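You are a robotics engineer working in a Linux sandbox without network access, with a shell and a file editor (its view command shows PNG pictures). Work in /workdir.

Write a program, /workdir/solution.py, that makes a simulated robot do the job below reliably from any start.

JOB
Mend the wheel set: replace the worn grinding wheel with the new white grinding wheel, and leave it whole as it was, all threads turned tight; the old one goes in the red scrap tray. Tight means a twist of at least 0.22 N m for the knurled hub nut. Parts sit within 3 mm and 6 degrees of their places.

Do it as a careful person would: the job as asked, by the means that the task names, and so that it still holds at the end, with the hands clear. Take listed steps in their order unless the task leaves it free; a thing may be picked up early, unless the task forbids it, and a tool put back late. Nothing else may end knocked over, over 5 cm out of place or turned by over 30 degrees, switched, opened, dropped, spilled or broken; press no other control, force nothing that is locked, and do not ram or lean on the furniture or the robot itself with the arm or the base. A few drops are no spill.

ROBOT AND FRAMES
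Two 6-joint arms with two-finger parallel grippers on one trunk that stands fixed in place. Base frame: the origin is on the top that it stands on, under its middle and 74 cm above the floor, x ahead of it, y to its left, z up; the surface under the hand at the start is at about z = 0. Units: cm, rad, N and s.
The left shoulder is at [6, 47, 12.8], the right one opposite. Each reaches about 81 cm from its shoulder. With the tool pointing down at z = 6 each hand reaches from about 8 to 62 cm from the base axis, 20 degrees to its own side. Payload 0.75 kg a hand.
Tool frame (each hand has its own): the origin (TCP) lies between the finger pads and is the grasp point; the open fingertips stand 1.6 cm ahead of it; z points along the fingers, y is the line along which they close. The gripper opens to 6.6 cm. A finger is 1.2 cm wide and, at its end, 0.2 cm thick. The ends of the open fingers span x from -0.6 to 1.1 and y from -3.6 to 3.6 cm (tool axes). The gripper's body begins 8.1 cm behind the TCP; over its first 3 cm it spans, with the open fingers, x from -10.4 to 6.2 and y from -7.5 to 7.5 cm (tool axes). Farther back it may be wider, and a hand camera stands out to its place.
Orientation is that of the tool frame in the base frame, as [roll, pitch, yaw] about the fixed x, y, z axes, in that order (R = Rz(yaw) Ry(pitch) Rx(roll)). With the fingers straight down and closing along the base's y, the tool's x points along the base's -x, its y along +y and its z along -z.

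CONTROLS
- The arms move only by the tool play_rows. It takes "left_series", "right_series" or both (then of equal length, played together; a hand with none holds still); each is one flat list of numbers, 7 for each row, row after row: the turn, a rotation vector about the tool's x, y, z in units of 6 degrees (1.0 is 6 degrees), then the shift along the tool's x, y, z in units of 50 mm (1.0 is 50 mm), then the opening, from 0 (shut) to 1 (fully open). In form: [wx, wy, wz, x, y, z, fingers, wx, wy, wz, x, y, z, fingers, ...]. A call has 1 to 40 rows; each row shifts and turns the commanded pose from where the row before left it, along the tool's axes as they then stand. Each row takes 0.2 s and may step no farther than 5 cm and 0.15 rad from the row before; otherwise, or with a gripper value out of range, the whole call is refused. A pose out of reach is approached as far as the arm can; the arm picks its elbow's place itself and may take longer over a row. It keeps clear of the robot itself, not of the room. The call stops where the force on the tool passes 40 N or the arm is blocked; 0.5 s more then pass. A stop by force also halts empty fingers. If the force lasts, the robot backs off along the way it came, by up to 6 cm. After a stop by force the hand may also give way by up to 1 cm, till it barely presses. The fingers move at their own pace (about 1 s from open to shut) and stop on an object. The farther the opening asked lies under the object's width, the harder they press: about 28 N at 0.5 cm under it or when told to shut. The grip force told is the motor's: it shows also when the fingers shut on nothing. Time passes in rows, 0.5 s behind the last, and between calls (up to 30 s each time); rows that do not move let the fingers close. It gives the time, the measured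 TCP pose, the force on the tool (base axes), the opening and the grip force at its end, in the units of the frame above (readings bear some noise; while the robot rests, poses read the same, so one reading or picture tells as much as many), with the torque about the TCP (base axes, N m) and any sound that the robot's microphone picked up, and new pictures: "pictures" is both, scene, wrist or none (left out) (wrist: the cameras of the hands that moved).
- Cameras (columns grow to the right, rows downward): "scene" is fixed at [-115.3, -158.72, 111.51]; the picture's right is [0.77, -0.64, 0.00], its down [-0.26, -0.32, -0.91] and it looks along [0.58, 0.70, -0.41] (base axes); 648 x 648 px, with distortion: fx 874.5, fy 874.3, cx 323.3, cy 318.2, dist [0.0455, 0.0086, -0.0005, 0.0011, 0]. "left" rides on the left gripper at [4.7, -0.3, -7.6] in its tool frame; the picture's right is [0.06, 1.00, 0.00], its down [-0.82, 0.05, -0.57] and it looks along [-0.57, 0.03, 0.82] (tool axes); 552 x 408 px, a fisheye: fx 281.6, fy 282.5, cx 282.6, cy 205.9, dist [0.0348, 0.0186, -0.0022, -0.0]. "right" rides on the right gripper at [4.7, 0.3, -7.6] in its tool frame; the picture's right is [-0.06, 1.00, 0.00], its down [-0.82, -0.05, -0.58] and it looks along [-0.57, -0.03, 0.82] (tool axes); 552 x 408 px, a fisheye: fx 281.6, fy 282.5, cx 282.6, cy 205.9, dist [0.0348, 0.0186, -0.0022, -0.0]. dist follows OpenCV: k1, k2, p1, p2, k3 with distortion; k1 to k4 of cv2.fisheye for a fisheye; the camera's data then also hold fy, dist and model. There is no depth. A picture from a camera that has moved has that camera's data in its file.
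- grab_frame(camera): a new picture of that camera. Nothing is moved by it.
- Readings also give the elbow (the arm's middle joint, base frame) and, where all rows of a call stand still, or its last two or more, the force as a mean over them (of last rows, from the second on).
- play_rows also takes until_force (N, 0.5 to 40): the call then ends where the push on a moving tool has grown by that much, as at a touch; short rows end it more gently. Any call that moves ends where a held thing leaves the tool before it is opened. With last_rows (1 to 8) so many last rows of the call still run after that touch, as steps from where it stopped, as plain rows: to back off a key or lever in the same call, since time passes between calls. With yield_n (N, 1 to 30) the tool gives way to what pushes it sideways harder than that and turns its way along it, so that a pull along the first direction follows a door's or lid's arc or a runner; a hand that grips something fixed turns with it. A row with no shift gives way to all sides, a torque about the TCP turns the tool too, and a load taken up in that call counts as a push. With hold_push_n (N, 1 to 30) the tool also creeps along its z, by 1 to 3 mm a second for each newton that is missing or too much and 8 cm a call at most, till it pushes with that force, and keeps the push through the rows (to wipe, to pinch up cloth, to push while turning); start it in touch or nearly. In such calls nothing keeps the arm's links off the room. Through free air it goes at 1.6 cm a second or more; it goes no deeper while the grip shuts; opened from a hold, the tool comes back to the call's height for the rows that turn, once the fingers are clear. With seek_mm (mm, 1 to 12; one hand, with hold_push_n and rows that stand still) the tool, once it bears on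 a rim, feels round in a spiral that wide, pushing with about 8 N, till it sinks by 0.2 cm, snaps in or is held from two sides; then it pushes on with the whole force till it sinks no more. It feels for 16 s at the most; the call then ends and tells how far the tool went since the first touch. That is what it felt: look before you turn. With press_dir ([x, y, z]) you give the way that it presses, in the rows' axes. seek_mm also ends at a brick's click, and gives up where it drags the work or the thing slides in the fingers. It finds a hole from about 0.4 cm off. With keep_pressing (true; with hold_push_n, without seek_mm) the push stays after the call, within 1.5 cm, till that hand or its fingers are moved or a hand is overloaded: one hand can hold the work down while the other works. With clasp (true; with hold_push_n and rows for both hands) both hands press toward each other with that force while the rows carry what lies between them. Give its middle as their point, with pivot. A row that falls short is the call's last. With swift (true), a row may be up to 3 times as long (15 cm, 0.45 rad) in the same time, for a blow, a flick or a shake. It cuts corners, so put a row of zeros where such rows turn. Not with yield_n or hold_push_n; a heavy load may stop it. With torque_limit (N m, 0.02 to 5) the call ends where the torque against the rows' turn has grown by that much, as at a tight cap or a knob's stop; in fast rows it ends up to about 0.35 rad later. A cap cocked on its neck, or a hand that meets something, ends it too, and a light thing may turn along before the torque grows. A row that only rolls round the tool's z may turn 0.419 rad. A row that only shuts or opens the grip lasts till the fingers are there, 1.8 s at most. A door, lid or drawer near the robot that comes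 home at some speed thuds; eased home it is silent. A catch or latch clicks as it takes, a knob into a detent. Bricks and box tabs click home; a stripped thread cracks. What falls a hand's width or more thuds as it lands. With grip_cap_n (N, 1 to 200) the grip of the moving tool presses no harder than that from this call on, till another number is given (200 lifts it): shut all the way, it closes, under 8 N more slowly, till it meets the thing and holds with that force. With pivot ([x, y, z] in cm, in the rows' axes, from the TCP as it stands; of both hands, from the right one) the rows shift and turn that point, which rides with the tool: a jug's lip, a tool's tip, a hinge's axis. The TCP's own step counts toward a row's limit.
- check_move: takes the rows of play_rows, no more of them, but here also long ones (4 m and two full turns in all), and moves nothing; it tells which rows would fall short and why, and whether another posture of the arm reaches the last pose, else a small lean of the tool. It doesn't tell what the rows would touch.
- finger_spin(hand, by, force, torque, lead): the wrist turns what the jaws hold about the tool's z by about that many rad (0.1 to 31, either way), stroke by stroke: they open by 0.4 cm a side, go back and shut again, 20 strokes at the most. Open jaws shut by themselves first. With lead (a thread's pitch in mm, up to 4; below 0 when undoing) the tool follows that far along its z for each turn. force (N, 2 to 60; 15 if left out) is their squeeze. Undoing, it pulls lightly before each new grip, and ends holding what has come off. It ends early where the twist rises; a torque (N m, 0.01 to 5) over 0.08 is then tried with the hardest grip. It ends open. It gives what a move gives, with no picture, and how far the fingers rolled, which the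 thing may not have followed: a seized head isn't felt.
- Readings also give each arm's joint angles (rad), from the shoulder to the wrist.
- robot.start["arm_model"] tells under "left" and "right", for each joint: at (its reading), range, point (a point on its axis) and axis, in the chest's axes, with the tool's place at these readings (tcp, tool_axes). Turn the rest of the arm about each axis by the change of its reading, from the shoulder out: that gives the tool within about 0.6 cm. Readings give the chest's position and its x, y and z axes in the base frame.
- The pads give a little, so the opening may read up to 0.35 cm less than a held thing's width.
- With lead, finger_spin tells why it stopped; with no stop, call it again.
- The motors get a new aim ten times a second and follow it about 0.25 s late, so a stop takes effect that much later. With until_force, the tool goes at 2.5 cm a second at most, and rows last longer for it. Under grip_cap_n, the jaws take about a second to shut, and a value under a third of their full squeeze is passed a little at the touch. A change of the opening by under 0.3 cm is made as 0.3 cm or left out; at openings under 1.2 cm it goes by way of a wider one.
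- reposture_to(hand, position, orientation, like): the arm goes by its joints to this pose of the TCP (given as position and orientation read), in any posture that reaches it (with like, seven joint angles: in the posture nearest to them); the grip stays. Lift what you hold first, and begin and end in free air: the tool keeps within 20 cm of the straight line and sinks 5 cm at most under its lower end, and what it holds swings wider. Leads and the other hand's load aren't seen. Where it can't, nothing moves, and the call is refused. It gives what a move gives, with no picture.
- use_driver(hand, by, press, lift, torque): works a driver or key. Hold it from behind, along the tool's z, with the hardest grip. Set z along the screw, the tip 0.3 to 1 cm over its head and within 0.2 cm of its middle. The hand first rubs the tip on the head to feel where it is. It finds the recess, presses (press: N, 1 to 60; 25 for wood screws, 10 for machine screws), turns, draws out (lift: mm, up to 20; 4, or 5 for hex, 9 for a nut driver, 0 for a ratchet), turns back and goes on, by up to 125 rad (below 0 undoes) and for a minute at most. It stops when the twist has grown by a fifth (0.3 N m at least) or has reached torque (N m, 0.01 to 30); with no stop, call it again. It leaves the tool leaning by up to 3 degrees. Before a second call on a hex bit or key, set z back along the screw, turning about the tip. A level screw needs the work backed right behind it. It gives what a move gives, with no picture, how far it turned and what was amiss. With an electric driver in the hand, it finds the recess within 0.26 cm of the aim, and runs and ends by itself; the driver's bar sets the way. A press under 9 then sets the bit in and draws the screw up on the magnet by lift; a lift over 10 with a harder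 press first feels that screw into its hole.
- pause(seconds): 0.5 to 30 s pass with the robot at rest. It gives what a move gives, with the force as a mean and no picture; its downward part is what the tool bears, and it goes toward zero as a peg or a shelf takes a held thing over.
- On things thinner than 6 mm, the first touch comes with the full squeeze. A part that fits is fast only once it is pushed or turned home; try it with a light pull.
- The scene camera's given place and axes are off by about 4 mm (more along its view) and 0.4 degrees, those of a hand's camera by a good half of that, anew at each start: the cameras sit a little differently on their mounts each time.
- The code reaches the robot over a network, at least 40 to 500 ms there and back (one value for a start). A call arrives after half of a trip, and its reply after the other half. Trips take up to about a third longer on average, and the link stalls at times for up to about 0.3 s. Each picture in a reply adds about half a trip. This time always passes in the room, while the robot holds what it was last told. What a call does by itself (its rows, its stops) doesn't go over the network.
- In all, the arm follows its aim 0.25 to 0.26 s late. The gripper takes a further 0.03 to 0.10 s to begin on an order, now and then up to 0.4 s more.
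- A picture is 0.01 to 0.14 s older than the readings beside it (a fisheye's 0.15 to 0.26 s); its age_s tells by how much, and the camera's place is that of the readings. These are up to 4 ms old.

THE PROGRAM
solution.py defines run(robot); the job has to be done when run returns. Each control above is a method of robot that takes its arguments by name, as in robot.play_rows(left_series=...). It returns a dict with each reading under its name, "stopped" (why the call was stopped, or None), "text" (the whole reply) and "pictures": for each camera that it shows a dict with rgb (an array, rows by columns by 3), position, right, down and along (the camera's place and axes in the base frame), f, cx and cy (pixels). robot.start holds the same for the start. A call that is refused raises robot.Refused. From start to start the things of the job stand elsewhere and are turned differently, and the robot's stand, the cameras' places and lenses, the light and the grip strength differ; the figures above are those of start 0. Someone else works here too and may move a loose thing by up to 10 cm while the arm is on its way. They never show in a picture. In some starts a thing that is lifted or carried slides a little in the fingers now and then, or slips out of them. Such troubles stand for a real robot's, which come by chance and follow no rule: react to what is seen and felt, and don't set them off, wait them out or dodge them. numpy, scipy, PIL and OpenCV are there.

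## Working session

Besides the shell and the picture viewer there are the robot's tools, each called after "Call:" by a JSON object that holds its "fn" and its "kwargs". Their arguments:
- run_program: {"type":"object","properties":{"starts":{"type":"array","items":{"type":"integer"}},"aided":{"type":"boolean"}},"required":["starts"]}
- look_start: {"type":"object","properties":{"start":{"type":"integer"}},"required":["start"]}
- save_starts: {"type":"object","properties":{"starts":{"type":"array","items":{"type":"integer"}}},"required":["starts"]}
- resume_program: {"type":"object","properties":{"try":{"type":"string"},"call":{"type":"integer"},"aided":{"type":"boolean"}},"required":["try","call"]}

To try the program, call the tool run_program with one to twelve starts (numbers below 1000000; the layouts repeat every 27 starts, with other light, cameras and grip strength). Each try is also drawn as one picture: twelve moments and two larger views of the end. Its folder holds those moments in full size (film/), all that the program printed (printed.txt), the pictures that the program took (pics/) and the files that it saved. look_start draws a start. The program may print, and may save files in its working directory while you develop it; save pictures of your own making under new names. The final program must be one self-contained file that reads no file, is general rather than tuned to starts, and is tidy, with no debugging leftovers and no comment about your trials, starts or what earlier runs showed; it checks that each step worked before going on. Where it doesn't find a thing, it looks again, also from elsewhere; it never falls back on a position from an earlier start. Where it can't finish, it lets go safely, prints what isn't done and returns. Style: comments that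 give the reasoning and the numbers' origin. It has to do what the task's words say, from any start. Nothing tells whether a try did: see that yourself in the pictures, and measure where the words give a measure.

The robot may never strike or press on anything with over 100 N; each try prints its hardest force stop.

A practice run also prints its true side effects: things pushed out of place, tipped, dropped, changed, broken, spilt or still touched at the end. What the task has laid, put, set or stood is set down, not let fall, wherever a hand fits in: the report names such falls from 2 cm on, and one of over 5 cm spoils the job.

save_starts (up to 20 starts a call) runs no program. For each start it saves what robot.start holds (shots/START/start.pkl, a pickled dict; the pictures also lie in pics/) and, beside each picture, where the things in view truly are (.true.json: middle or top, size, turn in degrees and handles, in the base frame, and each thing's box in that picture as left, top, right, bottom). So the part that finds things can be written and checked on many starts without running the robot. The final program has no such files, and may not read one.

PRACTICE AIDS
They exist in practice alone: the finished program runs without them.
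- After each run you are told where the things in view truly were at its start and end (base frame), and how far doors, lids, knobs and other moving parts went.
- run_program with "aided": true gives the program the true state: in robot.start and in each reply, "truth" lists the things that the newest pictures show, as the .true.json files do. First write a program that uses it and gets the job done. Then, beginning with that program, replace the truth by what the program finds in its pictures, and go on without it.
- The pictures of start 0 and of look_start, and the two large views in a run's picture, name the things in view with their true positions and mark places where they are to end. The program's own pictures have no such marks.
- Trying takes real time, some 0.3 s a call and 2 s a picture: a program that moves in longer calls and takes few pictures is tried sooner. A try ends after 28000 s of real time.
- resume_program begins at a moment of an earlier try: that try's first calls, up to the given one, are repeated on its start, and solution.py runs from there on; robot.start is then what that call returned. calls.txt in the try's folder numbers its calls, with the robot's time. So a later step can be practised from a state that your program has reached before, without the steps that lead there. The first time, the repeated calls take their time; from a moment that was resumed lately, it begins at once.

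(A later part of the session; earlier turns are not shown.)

Call:
{"fn": "run_program", "kwargs": {"starts": [157,158,159,160,166,167,168,169,170,171,172,173], "aided": true}}

```text
start 157: the program ran to its end; ended at 919 s after 457 calls; force stops 0; side effects: none; picture: runs/046_start157/film.png
truly, at the start (base frame, cm): white grinding wheel middle [27.1, -7.1, 4.1], turned 120.0 degrees; green wheel spacer middle [12.0, 2.5, 9.5], turned 90.0 degrees; pink grinding wheel middle [12.0, 2.5, 11.4], turned 90.0 degrees; steel flange middle [12.0, 2.5, 12.8], turned 90.0 degrees; brass thrust collar middle [12.0, 2.5, 14.4], turned 90.0 degrees; knurled hub nut middle [12.0, 2.5, 16.2], turned 90.0 degrees; worn grinding wheel middle [12.0, 2.5, 7.6], turned 90.0 degrees; scrap top [11.2, 23.1, 0.4], turned 83.0 degrees; red scrap tray middle [11.2, 23.1, 1.5], turned 83.0 degrees; wheel rest middle [11.0, -28.5, 2.3], turned 90.0 degrees
truly, at the end (base frame, cm): white grinding wheel middle [12.0, 2.5, 7.6], turned 155.0 degrees; green wheel spacer middle [12.0, 2.5, 9.5], turned 29.0 degrees; pink grinding wheel middle [12.0, 2.4, 11.4], turned 112.0 degrees; steel flange middle [12.0, 2.5, 12.8], turned -71.0 degrees; brass thrust collar middle [-6.8, 23.4, 0.8], turned 74.0 degrees; knurled hub nut middle [-5.6, 14.5, 1.0], turned -125.0 degrees; worn grinding wheel middle [9.8, 23.1, 1.1], turned 67.0 degrees; scrap top [11.2, 23.1, 0.4], turned 83.0 degrees; wheel rest middle [11.0, -28.5, 2.3], turned 90.0 degrees; red scrap tray middle [11.2, 23.1, 1.5], turned 83.0 degrees
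Trying again, since the spacer is not in the fingers.
Trying again, since the flange is not in the fingers.
Trying again, since the collar is not in the fingers.
Trying again, since no clear route for the left arm.

start 158: the program ran to its end; ended at 1512 s after 557 calls; force stops 0; side effects: none; picture: runs/046_start158/film.png
truly, at the start (base frame, cm): white grinding wheel middle [10.7, 18.3, 4.1], turned -55.0 degrees; pink grinding wheel middle [13.0, 2.5, 11.4], turned -90.0 degrees; steel flange middle [13.0, 2.5, 12.8], turned -90.0 degrees; brass thrust collar middle [13.0, 2.5, 14.4], turned -90.0 degrees; knurled hub nut middle [13.0, 2.5, 16.2], turned -90.0 degrees; worn grinding wheel middle [13.0, 2.5, 7.6], turned -90.0 degrees; scrap top [14.2, -22.1, 0.4], turned -116.0 degrees; wheel rest middle [28.0, 18.5, 2.3], turned -90.0 degrees; leaflet middle [48.4, -6.4, 13.3], turned -83.0 degrees; red scrap tray middle [14.2, -22.1, 1.5], turned -116.0 degrees; wheel rest middle [10.7, 18.3, 2.3], turned -80.0 degrees; wheel rest middle [14.0, 33.5, 2.3], turned -90.0 degrees
truly, at the end (base frame, cm): white grinding wheel middle [10.7, 18.3, 4.1], turned -55.0 degrees; pink grinding wheel middle [13.0, 2.5, 11.4], turned -90.0 degrees; steel flange middle [11.5, -10.2, 0.8], turned -55.0 degrees; brass thrust collar middle [30.8, -5.6, 0.8], turned -89.0 degrees; knurled hub nut middle [29.1, 2.6, 1.0], turned 82.0 degrees; worn grinding wheel middle [13.0, 2.5, 7.6], turned -90.0 degrees; scrap top [12.9, -24.7, 0.4], turned -107.0 degrees; wheel rest middle [14.0, 33.5, 2.3], turned -90.0 degrees; safety goggles middle [53.0, -41.5, 3.7], turned -110.0 degrees; work gloves middle [53.2, 45.3, 1.3], turned -78.0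 degrees; red scrap tray middle [12.9, -24.7, 1.5], turned -107.0 degrees; wheel rest middle [28.4, 18.3, 2.3], turned -90.0 degrees
Trying again, since the flange is not in the fingers.
Trying again, since the flange did not come up.
Trying again, since the flange did not come up.
Trying again, since the flange is not where it was.
Trying again, since no clear route for the right arm.
Trying again, since the flange is not where it was.
Trying again, since the flange is not where it was.

start 159: the program ran to its end; ended at 852 s after 524 calls; force stops 0; side effects: none; picture: runs/046_start159/film.png
truly, at the start (base frame, cm): white grinding wheel middle [30.9, -8.1, 4.1], turned 108.0 degrees; green wheel spacer middle [12.0, 2.5, 9.5], turned 90.0 degrees; pink grinding wheel middle [12.0, 2.5, 11.4], turned 90.0 degrees; steel flange middle [12.0, 2.5, 12.8], turned 90.0 degrees; brass thrust collar middle [12.0, 2.5, 14.4], turned 90.0 degrees; knurled hub nut middle [12.0, 2.5, 16.2], turned 90.0 degrees; worn grinding wheel middle [12.0, 2.5, 7.6], turned 90.0 degrees; scrap top [17.7, 22.8, 0.4], turned 94.0 degrees; red scrap tray middle [17.7, 22.8, 1.5], turned 94.0 degrees; wheel rest middle [11.0, -28.5, 2.3], turned 90.0 degrees; wheel rest middle [30.9, -8.1, 2.3], turned 83.0 degrees
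truly, at the end (base frame, cm): white grinding wheel middle [12.0, 2.5, 7.6], turned 148.0 degrees; green wheel spacer middle [12.0, 2.5, 9.5], turned -120.0 degrees; pink grinding wheel middle [12.0, 2.5, 11.4], turned 99.0 degrees; steel flange middle [12.0, 2.5, 12.8], turned 30.0 degrees; brass thrust collar middle [12.0, 2.5, 14.4], turned 90.0 degrees; knurled hub nut middle [12.0, 2.5, 16.2], turned 119.0 degrees; worn grinding wheel middle [18.8, 23.0, 1.1], turned 134.0 degrees; scrap top [17.7, 22.8, 0.4], turned 94.0 degrees; wheel rest middle [11.0, -28.5, 2.3], turned 90.0 degrees; red scrap tray middle [17.7, 22.8, 1.5], turned 94.0 degrees
Trying again, since the spacer is not in the fingers.
Trying again, since the spacer is not in the fingers.
Trying again, since the collar is not in the fingers.
The nut went down by 4.1 turns and took a twist of 0.62 N m.

start 160: the program ran to its end; ended at 1087 s after 612 calls; force stops 0; side effects: none; picture: runs/046_start160/film.png
truly, at the start (base frame, cm): white grinding wheel middle [26.8, -2.5, 4.1], turned 138.0 degrees; green wheel spacer middle [12.0, 2.5, 9.5], turned 90.0 degrees; pink grinding wheel middle [12.0, 2.5, 11.4], turned 90.0 degrees; steel flange middle [12.0, 2.5, 12.8], turned 90.0 degrees; brass thrust collar middle [12.0, 2.5, 14.4], turned 90.0 degrees; knurled hub nut middle [12.0, 2.5, 16.2], turned 90.0 degrees; worn grinding wheel middle [12.0, 2.5, 7.6], turned 90.0 degrees; scrap top [20.0, 21.4, 0.4], turned 87.0 degrees; red scrap tray middle [20.0, 21.4, 1.5], turned 87.0 degrees; wheel rest middle [26.8, -2.5, 2.3], turned 113.0 degrees; wheel rest middle [11.0, -28.5, 2.3], turned 90.0 degrees
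truly, at the end (base frame, cm): white grinding wheel middle [12.0, 2.5, 7.6], turned 156.0 degrees; green wheel spacer middle [12.0, 2.5, 9.5], turned 47.0 degrees; pink grinding wheel middle [12.0, 2.5, 11.4], turned 89.0 degrees; steel flange middle [12.0, 2.5, 12.8], turned 91.0 degrees; brass thrust collar middle [12.0, 2.5, 14.4], turned 50.0 degrees; knurled hub nut middle [12.0, 2.5, 16.2], turned -126.0 degrees; worn grinding wheel middle [19.2, 21.8, 1.1], turned 133.0 degrees; scrap top [20.0, 21.4, 0.4], turned 87.0 degrees; wheel rest middle [11.0, -28.5, 2.3], turned 90.0 degrees; red scrap tray middle [20.0, 21.4, 1.5], turned 87.0 degrees
Trying again, since the nut is not in the fingers.
Trying again, since the spacer is not in the fingers.
Trying again, since the flange is not in the fingers.
Trying again, since the collar is not in the fingers.
Trying again, since the nut is not in the fingers.
The nut went down by 4.1 turns and took a twist of 0.66 N m.

start 166: the program ran to its end; ended at 930 s after 534 calls; force stops 0; side effects: none; picture: runs/046_start166/film.png
truly, at the start (base frame, cm): white grinding wheel middle [6.4, 20.6, 4.1], turned -95.0 degrees; green wheel spacer middle [13.0, 2.5, 9.5], turned -90.0 degrees; pink grinding wheel middle [13.0, 2.5, 11.4], turned -90.0 degrees; steel flange middle [13.0, 2.5, 12.8], turned -90.0 degrees; brass thrust collar middle [13.0, 2.5, 14.4], turned -90.0 degrees; knurled hub nut middle [13.0, 2.5, 16.2], turned -90.0 degrees; worn grinding wheel middle [13.0, 2.5, 7.6], turned -90.0 degrees; scrap top [22.2, -24.9, 0.4], turned -78.0 degrees; wheel rest middle [28.0, 18.5, 2.3], turned -90.0 degrees; leaflet middle [48.9, -5.3, 13.3], turned -83.0 degrees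; red scrap tray middle [22.2, -24.9, 1.5], turned -78.0 degrees; wheel rest middle [6.4, 20.6, 2.3], turned -120.0 degrees; wheel rest middle [14.0, 33.5, 2.3], turned -90.0 degrees
truly, at the end (base frame, cm): white grinding wheel middle [13.0, 2.6, 7.6], turned -113.0 degrees; green wheel spacer middle [13.0, 2.5, 9.5], turned -149.0 degrees; pink grinding wheel middle [13.0, 2.5, 11.4], turned -105.0 degrees; steel flange middle [13.0, 2.5, 12.8], turned -57.0 degrees; brass thrust collar middle [13.0, 2.5, 14.4], turned -136.0 degrees; knurled hub nut middle [13.0, 2.5, 16.2], turned 26.0 degrees; worn grinding wheel middle [22.4, -25.9, 1.1], turned 150.0 degrees; scrap top [22.2, -24.9, 0.4], turned -78.0 degrees; wheel rest middle [14.0, 33.5, 2.3], turned -90.0 degrees; safety goggles middle [53.0, -41.5, 3.7], turned -110.0 degrees; red scrap tray middle [22.2, -24.9, 1.5], turned -78.0 degrees; work gloves middle [53.2, 45.3, 1.3], turned -78.0 degrees; wheel rest middle [28.0, 18.5, 2.3], turned -90.0 degrees
Trying again, since the nut is not in the fingers.
Trying again, since the spacer is not in the fingers.
Trying again, since the spacer is not in the fingers.
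Trying again, since the collar is not in the fingers.
The nut went down by 4.1 turns and took a twist of 0.52 N m.

start 167: the program ran to its end; ended at 943 s after 573 calls; force stops 0; side effects: none; picture: runs/046_start167/film.png
truly, at the start (base frame, cm): white grinding wheel middle [1.7, 19.8, 4.1], turned -30.0 degrees; pink grinding wheel middle [18.0, 7.5, 11.4], turned -90.0 degrees; steel flange middle [18.0, 7.5, 12.8], turned -90.0 degrees; brass thrust collar middle [18.0, 7.5, 14.4], turned -90.0 degrees; knurled hub nut middle [18.0, 7.5, 16.2], turned -90.0 degrees; worn grinding wheel middle [18.0, 7.5, 7.6], turned -90.0 degrees; scrap top [11.6, -17.8, 0.4], turned -79.0 degrees; wheel rest middle [33.0, 23.5, 2.3], turned -90.0 degrees; wheel rest middle [19.0, 38.5, 2.3], turned -90.0 degrees; leaflet middle [51.8, 8.9, 13.3], turned -83.0 degrees; safety goggles middle [58.0, -36.5, 3.7], turned -110.0 degrees; wheel rest middle [1.7, 19.8, 2.3], turned -55.0 degrees
truly, at the end (base frame, cm): white grinding wheel middle [18.0, 7.5, 7.6], turned 25.0 degrees; pink grinding wheel middle [18.0, 7.5, 11.4], turned -89.0 degrees; steel flange middle [18.0, 7.5, 12.8], turned -147.0 degrees; brass thrust collar middle [18.0, 7.5, 14.4], turned -89.0 degrees; knurled hub nut middle [18.0, 7.5, 16.2], turned 39.0 degrees; worn grinding wheel middle [10.5, -17.3, 1.1], turned -84.0 degrees; scrap top [11.6, -17.8, 0.4], turned -79.0 degrees; wheel rest middle [19.0, 38.5, 2.3], turned -90.0 degrees; wheel rest middle [33.0, 23.5, 2.3], turned -90.0 degrees; safety goggles middle [58.0, -36.5, 3.7], turned -110.0 degrees
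Trying again, since the spacer is not in the fingers.
Trying again, since the flange is not in the fingers.
Trying again, since the collar is not in the fingers.
Trying again, since the collar is not in the fingers.
Trying again, since the nut is not in the fingers.
The nut went down by 4.2 turns and took a twist of 0.62 N m.

start 168: the program ran to its end; ended at 2343 s after 1382 calls; force stops 0; side effects: none; picture: runs/046_start168/film.png
truly, at the start (base frame, cm): white grinding wheel middle [0.8, 21.0, 4.1], turned -90.0 degrees; green wheel spacer middle [18.0, 7.5, 9.5], turned -90.0 degrees; pink grinding wheel middle [18.0, 7.5, 11.4], turned -90.0 degrees; steel flange middle [18.0, 7.5, 12.8], turned -90.0 degrees; brass thrust collar middle [18.0, 7.5, 14.4], turned -90.0 degrees; knurled hub nut middle [18.0, 7.5, 16.2], turned -90.0 degrees; worn grinding wheel middle [18.0, 7.5, 7.6], turned -90.0 degrees; scrap top [19.8, -19.7, 0.4], turned -66.0 degrees; wheel rest middle [33.0, 23.5, 2.3], turned -90.0 degrees; wheel rest middle [19.0, 38.5, 2.3], turned -90.0 degrees; leaflet middle [54.8, 10.8, 13.3], turned -91.0 degrees; safety goggles middle [58.0, -36.5, 3.7], turned -110.0 degrees; red scrap tray middle [19.8, -19.7, 1.5], turned -66.0 degrees
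truly, at the end (base frame, cm): white grinding wheel middle [18.0, 7.6, 7.6], turned -23.0 degrees; green wheel spacer middle [18.0, 7.5, 9.5], turned -105.0 degrees; pink grinding wheel middle [18.0, 7.5, 11.4], turned -91.0 degrees; steel flange middle [18.0, 7.5, 12.8], turned -108.0 degrees; brass thrust collar middle [18.0, 7.5, 14.4], turned 74.0 degrees; knurled hub nut middle [18.0, 7.4, 16.1], turned -118.0 degrees; worn grinding wheel middle [18.9, -19.9, 1.1], turned -150.0 degrees; scrap top [19.8, -19.7, 0.4], turned -66.0 degrees; wheel rest middle [19.0, 38.5, 2.3], turned -90.0 degrees; wheel rest middle [33.0, 23.5, 2.3], turned -90.0 degrees; safety goggles middle [58.0, -36.5, 3.7], turned -110.0 degrees; red scrap tray middle [19.8, -19.7, 1.5], turned -66.0 degrees; work gloves middle [58.3, 50.3, 1.3], turned -78.0 degrees
Trying again, since the nut is not in the fingers.
Trying again, since the collar is not in the fingers.
Trying again, since the spacer is not in the fingers.
Trying again, since the spacer is not in the fingers.
Trying again, since the worn wheel did not come up.
Trying again, since the robot will not let its hand go to the white wheel that way.
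Trying again, since the collar is not in the fingers.
The nut went down by 8.2 turns and took a twist of 0.00 N m.
Trying again, since the nut did not run down its thread and tighten.
The nut went down by 8.2 turns and took a twist of 0.00 N m.
Trying again, since the nut did not run down its thread and tighten.
The nut went down by 8.2 turns and took a twist of 0.00 N m.
Trying again, since the nut did not run down its thread and tighten.
The nut went down by 8.2 turns and took a twist of 0.00 N m.
Trying again, since the nut did not run down its thread and tighten.
The nut went down by 8.2 turns and took a twist of 0.00 N m.
Trying again, since the nut did not run down its thread and tighten.
The nut went down by 8.2 turns and took a twist of 0.00 N m.
Trying again, since the nut did not run down its thread and tighten.

start 169: the program ran to its end; ended at 959 s after 557 calls; force stops 0; side effects: none; picture: runs/046_start169/film.png
truly, at the start (base frame, cm): white grinding wheel middle [-0.1, 22.8, 4.1], turned -43.0 degrees; green wheel spacer middle [18.0, 7.5, 9.5], turned -90.0 degrees; pink grinding wheel middle [18.0, 7.5, 11.4], turned -90.0 degrees; steel flange middle [18.0, 7.5, 12.8], turned -90.0 degrees; brass thrust collar middle [18.0, 7.5, 14.4], turned -90.0 degrees; knurled hub nut middle [18.0, 7.5, 16.2], turned -90.0 degrees; worn grinding wheel middle [18.0, 7.5, 7.6], turned -90.0 degrees; scrap top [18.2, -24.3, 0.4], turned -94.0 degrees; wheel rest middle [33.0, 23.5, 2.3], turned -90.0 degrees; leaflet middle [56.6, 12.1, 13.3], turned -94.0 degrees; wheel rest middle [19.0, 38.5, 2.3], turned -90.0 degrees; safety goggles middle [58.0, -36.5, 3.7], turned -110.0 degrees; red scrap tray middle [18.2, -24.3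, 1.5], turned -94.0 degrees; wheel rest middle [-0.1, 22.8, 2.3], turned -68.0 degrees
truly, at the end (base frame, cm): white grinding wheel middle [18.0, 7.6, 7.6], turned 23.0 degrees; green wheel spacer middle [18.0, 7.5, 9.5], turned -119.0 degrees; pink grinding wheel middle [18.0, 7.5, 11.4], turned -99.0 degrees; steel flange middle [18.0, 7.5, 12.8], turned -89.0 degrees; brass thrust collar middle [18.0, 7.5, 14.4], turned -120.0 degrees; knurled hub nut middle [18.0, 7.5, 16.2], turned 42.0 degrees; worn grinding wheel middle [18.0, -23.8, 1.1], turned -84.0 degrees; scrap top [18.2, -24.3, 0.4], turned -94.0 degrees; wheel rest middle [19.0, 38.5, 2.3], turned -90.0 degrees; wheel rest middle [33.0, 23.5, 2.3], turned -90.0 degrees; red scrap tray middle [18.2, -24.3, 1.5], turned -94.0 degrees; safety goggles middle [58.0, -36.5, 3.7], turned -110.0 degrees; work gloves middle [58.3, 50.3, 1.3], turned -78.0 degrees
Trying again, since the collar is not in the fingers.
Trying again, since the spacer is not in the fingers.
Trying again, since the collar is not in the fingers.
Trying again, since the left hand met something.
Trying again, since the nut is not in the fingers.
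The nut went down by 4.1 turns and took a twist of 0.65 N m.

start 170: the program ran to its end; ended at 905 s after 570 calls; force stops 0; side effects: none; picture: runs/046_start170/film.png
truly, at the start (base frame, cm): white grinding wheel middle [3.8, 16.4, 4.1], turned -38.0 degrees; green wheel spacer middle [18.0, 7.5, 9.5], turned -90.0 degrees; pink grinding wheel middle [18.0, 7.5, 11.4], turned -90.0 degrees; steel flange middle [18.0, 7.5, 12.8], turned -90.0 degrees; brass thrust collar middle [18.0, 7.5, 14.4], turned -90.0 degrees; knurled hub nut middle [18.0, 7.5, 16.2], turned -90.0 degrees; worn grinding wheel middle [18.0, 7.5, 7.6], turned -90.0 degrees; scrap top [18.3, -18.5, 0.4], turned -112.0 degrees; wheel rest middle [33.0, 23.5, 2.3], turned -90.0 degrees; red scrap tray middle [18.3, -18.5, 1.5], turned -112.0 degrees; leaflet middle [51.5, 10.7, 13.3], turned -96.0 degrees; wheel rest middle [19.0, 38.5, 2.3], turned -90.0 degrees; wheel rest middle [3.8, 16.4, 2.3], turned -63.0 degrees
truly, at the end (base frame, cm): white grinding wheel middle [18.0, 7.5, 7.6], turned 3.0 degrees; green wheel spacer middle [18.0, 7.5, 9.5], turned -91.0 degrees; pink grinding wheel middle [18.0, 7.5, 11.4], turned -90.0 degrees; steel flange middle [18.0, 7.5, 12.8], turned -90.0 degrees; brass thrust collar middle [18.0, 7.5, 14.4], turned -78.0 degrees; knurled hub nut middle [18.0, 7.5, 16.2], turned 66.0 degrees; worn grinding wheel middle [17.8, -18.0, 1.1], turned -69.0 degrees; scrap top [18.3, -18.4, 0.4], turned -112.0 degrees; wheel rest middle [19.0, 38.5, 2.3], turned -90.0 degrees; wheel rest middle [33.0, 23.5, 2.3], turned -90.0 degrees; safety goggles middle [58.0, -36.5, 3.7], turned -110.0 degrees; red scrap tray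 middle [18.3, -18.4, 1.5], turned -112.0 degrees; work gloves middle [58.3, 50.3, 1.3], turned -78.0 degrees
Trying again, since the nut is not in the fingers.
Trying again, since the spacer did not come up.
Trying again, since the spacer is not in the fingers.
Trying again, since the collar is not in the fingers.
The nut went down by 4.1 turns and took a twist of 0.67 N m.

start 171: the program ran to its end; ended at 932 s after 547 calls; force stops 0; side effects: none; picture: runs/046_start171/film.png
truly, at the start (base frame, cm): white grinding wheel middle [2.1, 17.8, 4.1], turned -65.0 degrees; pink grinding wheel middle [18.0, 2.5, 11.4], turned -90.0 degrees; steel flange middle [18.0, 2.5, 12.8], turned -90.0 degrees; brass thrust collar middle [18.0, 2.5, 14.4], turned -90.0 degrees; knurled hub nut middle [18.0, 2.5, 16.2], turned -90.0 degrees; worn grinding wheel middle [18.0, 2.5, 7.6], turned -90.0 degrees; scrap top [20.5, -19.2, 0.4], turned -91.0 degrees; wheel rest middle [33.0, 18.5, 2.3], turned -90.0 degrees; leaflet middle [52.0, -5.5, 13.3], turned -85.0 degrees; red scrap tray middle [20.5, -19.2, 1.5], turned -91.0 degrees; wheel rest middle [19.0, 33.5, 2.3], turned -90.0 degrees; wheel rest middle [2.1, 17.8, 2.3], turned -90.0 degrees
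truly, at the end (base frame, cm): white grinding wheel middle [18.0, 2.6, 7.6], turned 0.0 degrees; pink grinding wheel middle [18.0, 2.5, 11.4], turned -89.0 degrees; steel flange middle [18.0, 2.5, 12.8], turned 59.0 degrees; brass thrust collar middle [18.0, 2.5, 14.4], turned -100.0 degrees; knurled hub nut middle [18.0, 2.5, 16.2], turned 42.0 degrees; worn grinding wheel middle [20.9, -18.0, 1.1], turned -99.0 degrees; scrap top [20.7, -19.3, 0.4], turned -92.0 degrees; wheel rest middle [19.0, 33.5, 2.3], turned -90.0 degrees; safety goggles middle [58.0, -41.5, 3.7], turned -110.0 degrees; wheel rest middle [33.0, 18.5, 2.3], turned -90.0 degrees; red scrap tray middle [20.7, -19.3, 1.5], turned -92.0 degrees; work gloves middle [58.3, 45.3, 1.3], turned -78.0 degrees
Trying again, since the flange is not in the fingers.
Trying again, since the spacer is not in the fingers.
Trying again, since the collar is not in the fingers.
The nut went down by 4.1 turns and took a twist of 0.59 N m.

start 172: the program ran to its end; ended at 1150 s after 610 calls; force stops 1, the hardest at 40 N; side effects: none; picture: runs/046_start172/film.png
truly, at the start (base frame, cm): white grinding wheel middle [0.0, 21.1, 4.1], turned -103.0 degrees; pink grinding wheel middle [13.0, 2.5, 11.4], turned -90.0 degrees; steel flange middle [13.0, 2.5, 12.8], turned -90.0 degrees; brass thrust collar middle [13.0, 2.5, 14.4], turned -90.0 degrees; knurled hub nut middle [13.0, 2.5, 16.2], turned -90.0 degrees; worn grinding wheel middle [13.0, 2.5, 7.6], turned -90.0 degrees; scrap top [15.5, -20.8, 0.4], turned -53.0 degrees; leaflet middle [45.3, 1.1, 13.3], turned -94.0 degrees; wheel rest middle [28.0, 18.5, 2.3], turned -90.0 degrees; red scrap tray middle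 [15.5, -20.8, 1.5], turned -53.0 degrees; wheel rest middle [14.0, 33.5, 2.3], turned -90.0 degrees; wheel rest middle [0.0, 21.1, 2.3], turned -128.0 degrees
truly, at the end (base frame, cm): white grinding wheel middle [13.0, 2.5, 7.6], turned -41.0 degrees; pink grinding wheel middle [13.0, 2.5, 11.4], turned -60.0 degrees; steel flange middle [13.0, 2.5, 12.8], turned -153.0 degrees; brass thrust collar middle [13.0, 2.5, 14.4], turned -89.0 degrees; knurled hub nut middle [13.0, 2.5, 16.2], turned 69.0 degrees; worn grinding wheel middle [16.0, -21.7, 1.1], turned -179.0 degrees; scrap top [15.5, -20.8, 0.4], turned -53.0 degrees; wheel rest middle [14.0, 33.5, 2.3], turned -90.0 degrees; safety goggles middle [53.0, -41.5, 3.7], turned -110.0 degrees; work gloves middle [53.3, 45.3, 1.3], turned -78.0 degrees; wheel rest middle [28.0, 18.5, 2.3], turned -90.0 degrees; red scrap tray middle [15.5, -20.8, 1.5], turned -53.0 degrees
Trying again, since the spacer is not in the fingers.
Trying again, since the worn wheel did not come up.
Trying again, since the worn wheel did not come up.
Trying again, since the worn wheel did not come up.
Trying again, since the spacer is not in the fingers.
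Trying again, since the nut did not come up.
The nut went down by 4.2 turns and took a twist of 0.58 N m.

start 173: the program ran to its end; ended at 1151 s after 582 calls; force stops 0; side effects: none; picture: runs/046_start173/film.png
truly, at the start (base frame, cm): white grinding wheel middle [16.1, 25.7, 4.1], turned -80.0 degrees; green wheel spacer middle [18.0, 7.5, 9.5], turned -90.0 degrees; pink grinding wheel middle [18.0, 7.5, 11.4], turned -90.0 degrees; steel flange middle [18.0, 7.5, 12.8], turned -90.0 degrees; brass thrust collar middle [18.0, 7.5, 14.4], turned -90.0 degrees; knurled hub nut middle [18.0, 7.5, 16.2], turned -90.0 degrees; worn grinding wheel middle [18.0, 7.5, 7.6], turned -90.0 degrees; scrap top [17.1, -22.8, 0.4], turned -96.0 degrees; wheel rest middle [33.0, 23.5, 2.3], turned -90.0 degrees; wheel rest middle [16.1, 25.7, 2.3], turned -105.0 degrees; wheel rest middle [19.0, 38.5, 2.3], turned -90.0 degrees; leaflet middle [51.4, -0.4, 13.3], turned -84.0 degrees; safety goggles middle [58.0, -36.5, 3.7], turned -110.0 degrees; red scrap tray middle [17.1, -22.8, 1.5], turned -96.0 degrees
truly, at the end (base frame, cm): white grinding wheel middle [18.0, 7.5, 7.6], turned -103.0 degrees; pink grinding wheel middle [18.0, 7.5, 11.4], turned -127.0 degrees; steel flange middle [18.0, 7.5, 12.8], turned -90.0 degrees; brass thrust collar middle [18.0, 7.5, 14.4], turned -118.0 degrees; knurled hub nut middle [18.0, 7.5, 16.2], turned 25.0 degrees; worn grinding wheel middle [17.0, -23.3, 1.1], turned -97.0 degrees; scrap top [17.1, -22.9, 0.4], turned -96.0 degrees; wheel rest middle [19.0, 38.5, 2.3], turned -90.0 degrees; wheel rest middle [33.0, 23.5, 2.3], turned -90.0 degrees; wheel rest middle [16.1, 25.7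, 2.3], turned -105.0 degrees; red scrap tray middle [17.1, -22.9, 1.5], turned -96.0 degrees; safety goggles middle [58.0, -36.5, 3.7], turned -110.0 degrees; work gloves middle [58.3, 50.3, 1.3], turned -78.0 degrees
Trying again, since the nut is not in the fingers.
Trying again, since the left hand met something.
Trying again, since the collar is not in the fingers.
Trying again, since the nut is not in the fingers.
The nut went down by 4.1 turns and took a twist of 0.63 N m.
```

```bash
cd /workdir; ls; ls dev src old; cat dev/build.sh; cat dev/brief.sh; wc -l src/*
```

```text
__pycache__
dev
old
pics
runs
shots
solution.py
src
start0
dev:
anal.py
anal2.py
base0.py
base1.py
brief.sh
build.sh
cam0.py
coll0.py
dbg.py
dims.py
exp1.py
exp10.py
exp2.py
exp3.py
exp4.py
exp5.py
exp6.py
exp7.py
exp8.py
exp9.py
exp_common.py
exp_mast.py
feas.py
fitlog.py
kin.py
layouts.py
ld.py
mock.py
mont.py
off.py
r_break.py
r_drop.py
r_job.py
r_shift.py
r_survey.py
r_wd.py
rec.py
servo.py
servo2.py
sub.py
summ.sh
sviews.py
t_clip.py
t_col.py
t_cover.py
t_elbow.py
t_false.py
t_g2.py
t_g3.py
t_g4.py
t_g5.py
t_g6.py
t_grip.py
t_low.py
t_map.py
t_mast.py
t_mast2.py
t_plan.py
t_rim.py
t_ring.py
t_servo.py
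t_sites.py
t_supp.py
t_surv.py
t_tray.py
t_tray2.py
t_tray3.py
t_tray4.py
t_why.py
t_worn.py
views.py
vis1.py
why.py
x_rim.py

old:
clean_041.py
src_045
src_a
src_b
src_c

src:
10_geometry.py
20_things.py
30_vision.py
40_arm.py
50_room.py
60_ways.py
70_survey.py
80_handling.py
90_job.py
#!/bin/sh
# usage: build.sh [extra files]
cd /workdir; cat src/*.py "$@" > solution.py; python3 -m py_compile solution.py
#!/bin/sh
# usage: brief.sh run [from-tag] [lines]
grep -v "search\|check_move\|  roll\|ease.*True\|wriggle 0.3 True\|  \['stops so far" /workdir/runs/$1/log.txt | awk -v t="saved ${2:-s02}" 'index($0,t){f=1} f' | sed 's/the readings are from after.*//; s/slack.*//; s/  */ /g; s/ \[[-0-9. ]*\]$//' | cut -c1-170 | head -${3:-60}
   215 src/10_geometry.py
   182 src/20_things.py
   278 src/30_vision.py
   221 src/40_arm.py
   135 src/50_room.py
   331 src/60_ways.py
   184 src/70_survey.py
   324 src/80_handling.py
   182 src/90_job.py
  2052 total
```

```bash
cd /workdir; cat src/90_job*
```

```text
# ---------------------------------------------------------------- the job

# Where a step brings its part, and that in words. The last two are only for a rest.
STEPS = {"aside": "taken off and laid aside", "rest": "laid on a free rest", "tray": "put in the scrap tray",
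         "hub": "fitted on the hub", "away": "moved to where a hand has room", "back": "moved back to its place"}


class Job(Handler):
    """Takes the wheel set apart down to the worn wheel and builds it up again on the white one."""

    def __init__(self, robot):
        super().__init__(robot)
        self.to_do = [(name, "aside") for name in ("nut", "collar", "flange")]
        self.to_do += [("pink wheel", "rest"), ("spacer", "aside"), ("worn wheel", "tray")]
        self.to_do += [(name, "hub") for name in ("white wheel", "spacer", "pink wheel", "flange", "collar", "nut")]
        self.rest, self.rest_places = None, {}  # what the pink wheel waits on, and where that is to stand
        self.swept = None  # the room that the wheels' moves need
        self.origin = self.destination = None  # (support, foot) from and to which a part is being moved
        self.detour = False  # whether that destination is only a stop on the way

    def prepare(self):
        """Find everything, and make sure that the wheels can be moved before anything is undone."""
        self.survey()
        self.rest, place, self.swept = self.planner.waiting_place()
        self.rest_places = {"away": place, "back": self.rest.p}
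        shift = np.linalg.norm(place - self.rest.p)
        self.to_do[:0] = [("rest", "away")] * bool(shift)
        self.to_do += [("rest", "back")] * bool(shift > 3.0)  # up to 5 cm it counts as in its place

    def plan(self, part, where):
        """Ways to take a part and to set it down at its destination, or None."""
        if part is self.rest:
            return self.planner.plan(part, None, self.rest_places[where])
        if where == "aside":
            waiting = [np.r_[self.rest.p + 2 * UP, 7.8]] * (self.room.group(self.rest) == [self.rest])
            return self.planner.parking(part, np.vstack([self.swept] + waiting))
        on = self.rest if where == "rest" else self.room.named(where)[0]
        return self.planner.plan(part, on, place_on(part, on))

    def lying_places(self, part, step):
        """Where a part may have come to lie: what it would be on, and trials for a Search there."""
        yield None, grid(self.hub.p, 45, step, 0)
        if part.name not in SEATS:
            return
        for foot in (place_on(part, self.hub)[2], SPINDLE_STEP, SPINDLE_TIP):
            if foot >= SEATS[part.name]:
                yield self.hub, grid(self.hub.p, 0, 1, foot)
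        for thing in self.room.things:
            if thing is not part and thing.name in ("tray", "rest", *SEATS):
                reach = thing.radius if thing.is_wheel or thing.name == "tray" else 1.5
                yield thing, grid(thing.p, reach, step, place_on(part, thing)[2])
            if thing.name == "tray":  # across a corner of its rim
                trials = grid(thing.p, 15, step, thing.height)
                yield thing, trials[thing.distance(trials[:, :3]) < part.radius / 2]

    def fits(self, part, views, trials, step):
        """Fit a part as lying at the best of some trials, and a ring also as standing on its rim there.

        Yields how well its edges match, each time with the part in that pose."""
        part.R = np.eye(3)
        found, score = self.search(views, part, trials, step)
        if score >= FOUND:
            part.p = found[:3]
            yield self.fit(views, part)
        # A ring on its rim shows about half of a lying one's marks.
        if score >= FOUND / 2 and not part.is_wheel and part.on is not self.hub and part is not self.rest:
            part.R = about(1, np.pi / 2)
            trials = grid(found, 5.0, 0.6, found[2] + part.radius, np.arange(0, np.pi, 0.3))
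            found, score = self.search(views, part, trials, 0.6, 0.3)
            if score >= FOUND:
                part.p, part.R = found[:3], about(2, found[3]) @ part.R
                yield self.fit(views, part, 0.3)

    def locate(self, part):
        """Search for a part that has slipped or been shifted: first where it was, then all round."""
        room, last, views, finds = self.room, part.p * [1, 1, 0], [], []
        step = min(part.radius / 5, 1.0)
        arms = sorted(self.arms, key=lambda arm: np.linalg.norm(arm.pose[0] - last))
        for attempt in range(10):
            target = last if attempt < 4 else self.hub.p + 20 * heading(2.4 * attempt)
            arm = arms[attempt % 2]
            self.go_home(room.other(arm))
            views += self.look_at(arm, target + 4 * UP, (30, 40), room.group(self.hub), views)
            if len(views) < 2:  # it takes two views to tell a height
                continue
            for part.on, trials in self.lying_places(part, step):
                near = np.linalg.norm((trials[:, :3] - last)[:, :2], axis=1) < (14 if attempt < 4 else 60)
                finds += [(match, part.p, part.R, part.on) for match in self.fits(part, views, trials[near], step)]
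            if any(find[0] > MATCHED for find in finds):
                break
        if not finds:
            raise Trouble(f"the {part.name} is lost")
        _, part.p, part.R, part.on = max(finds, key=lambda find: find[0])

    def attempt(self, part, where):
        """Take a part, unless it is in the fingers, and set it down. Returns whether it has arrived."""
        if self.way is None:
            ways = self.plan(part, where)
            # A ring that has come to lie in a tight corner is first fetched out of it.
            self.detour = ways is None and where == "hub" and not part.is_wheel
            ways = self.plan(part, "aside") if self.detour else ways
            if ways is None:
                raise Mishap(f"no way was found to move the {part.name}")
            self.origin = part.on, place_on(part, part.on) if part.on is self.hub else part.p
            self.destination = ways[1].on, ways[1].place
            if not self.pick_up(ways[0]):
                return False
        self.set_down(*self.destination)
        return not self.detour

    def bring(self, part, where):
        """Move a part to its destination, trying again by other ways after each mishap."""
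        self.planner.failed, self.watched = [], []
        for _ in range(12):
            self.way = self.way if any(arm.held for arm in self.arms) else None
            try:
                if part.on_rim:
                    self.lay_flat(part)
                elif self.attempt(part, where):
                    return
                else:
                    continue
            except Mishap as mishap:
                print(f"Trying again, since {mishap}.")
                self.planner.failed += [self.way] * (self.way is not None)
            if not any(arm.held for arm in self.arms):
                self.locate(part)
                if self.has_arrived(part, where):
                    return
        raise Trouble(f"the {part.name} could not be brought to its place")

    def has_arrived(self, part, where):
        """Whether a part lies where it is wanted; the nut also has to be tightened there."""
        if part.on is None or part.on.name != where or part.name == "nut":
            return False
        miss = part.p - place_on(part, part.on)
        return abs(miss[2]) < 0.3 and np.linalg.norm(miss) < (4.0 if where == "tray" else 1.0)

    def work(self):
        self.prepare()
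        while self.to_do:
            name, where = self.to_do[0]
            self.bring(self.rest if name == "rest" else self.room.named(name)[0], where)
            self.to_do.pop(0)

    def withdraw(self):
        """Put down whatever is still held, and take the hands away."""
        for arm in self.arms:
            if arm.held:
                try:
                    self.set_down(*self.origin)
                except (Trouble, self.robot.Refused):
                    self.put_down_here(arm)
        for arm in self.arms:
            self.go_home(arm)

    def put_down_here(self, arm):
        """The last resort: lower the hand till the part rests on something, let go and draw back."""
        p, R = arm.chain.pose(arm.goal)
        for z in np.arange(p[2], 1.5, -0.8):
            if arm.held and not arm.ease((np.r_[p[:2], z], R)):
                break
        arm.held, arm.weight = None, 0.0
        arm.fingers(FULL_GAP, rows=8)
        back = arm.pose[0] - 5 * R[:, 2]
        arm.glide((back, R), (np.r_[back[:2], p[2]], R), step=0.8)


def run(robot):
    job = Job(robot)
    for stage in (job.work, job.withdraw):
        try:
            stage()
        except Exception as trouble:  # whatever it is, the hands still have to let go safely
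            print(f"Stopped: {trouble}.")
    for name, where in job.to_do:
        more = " and tightened" if (name, where) == ("nut", "hub") else ""
        print(f"Not done: the {name} has still to be {STEPS[where]}{more}.")
    if not job.to_do:
        print("The white wheel is on, the nut is tight and the worn wheel lies in the scrap tray.")
```

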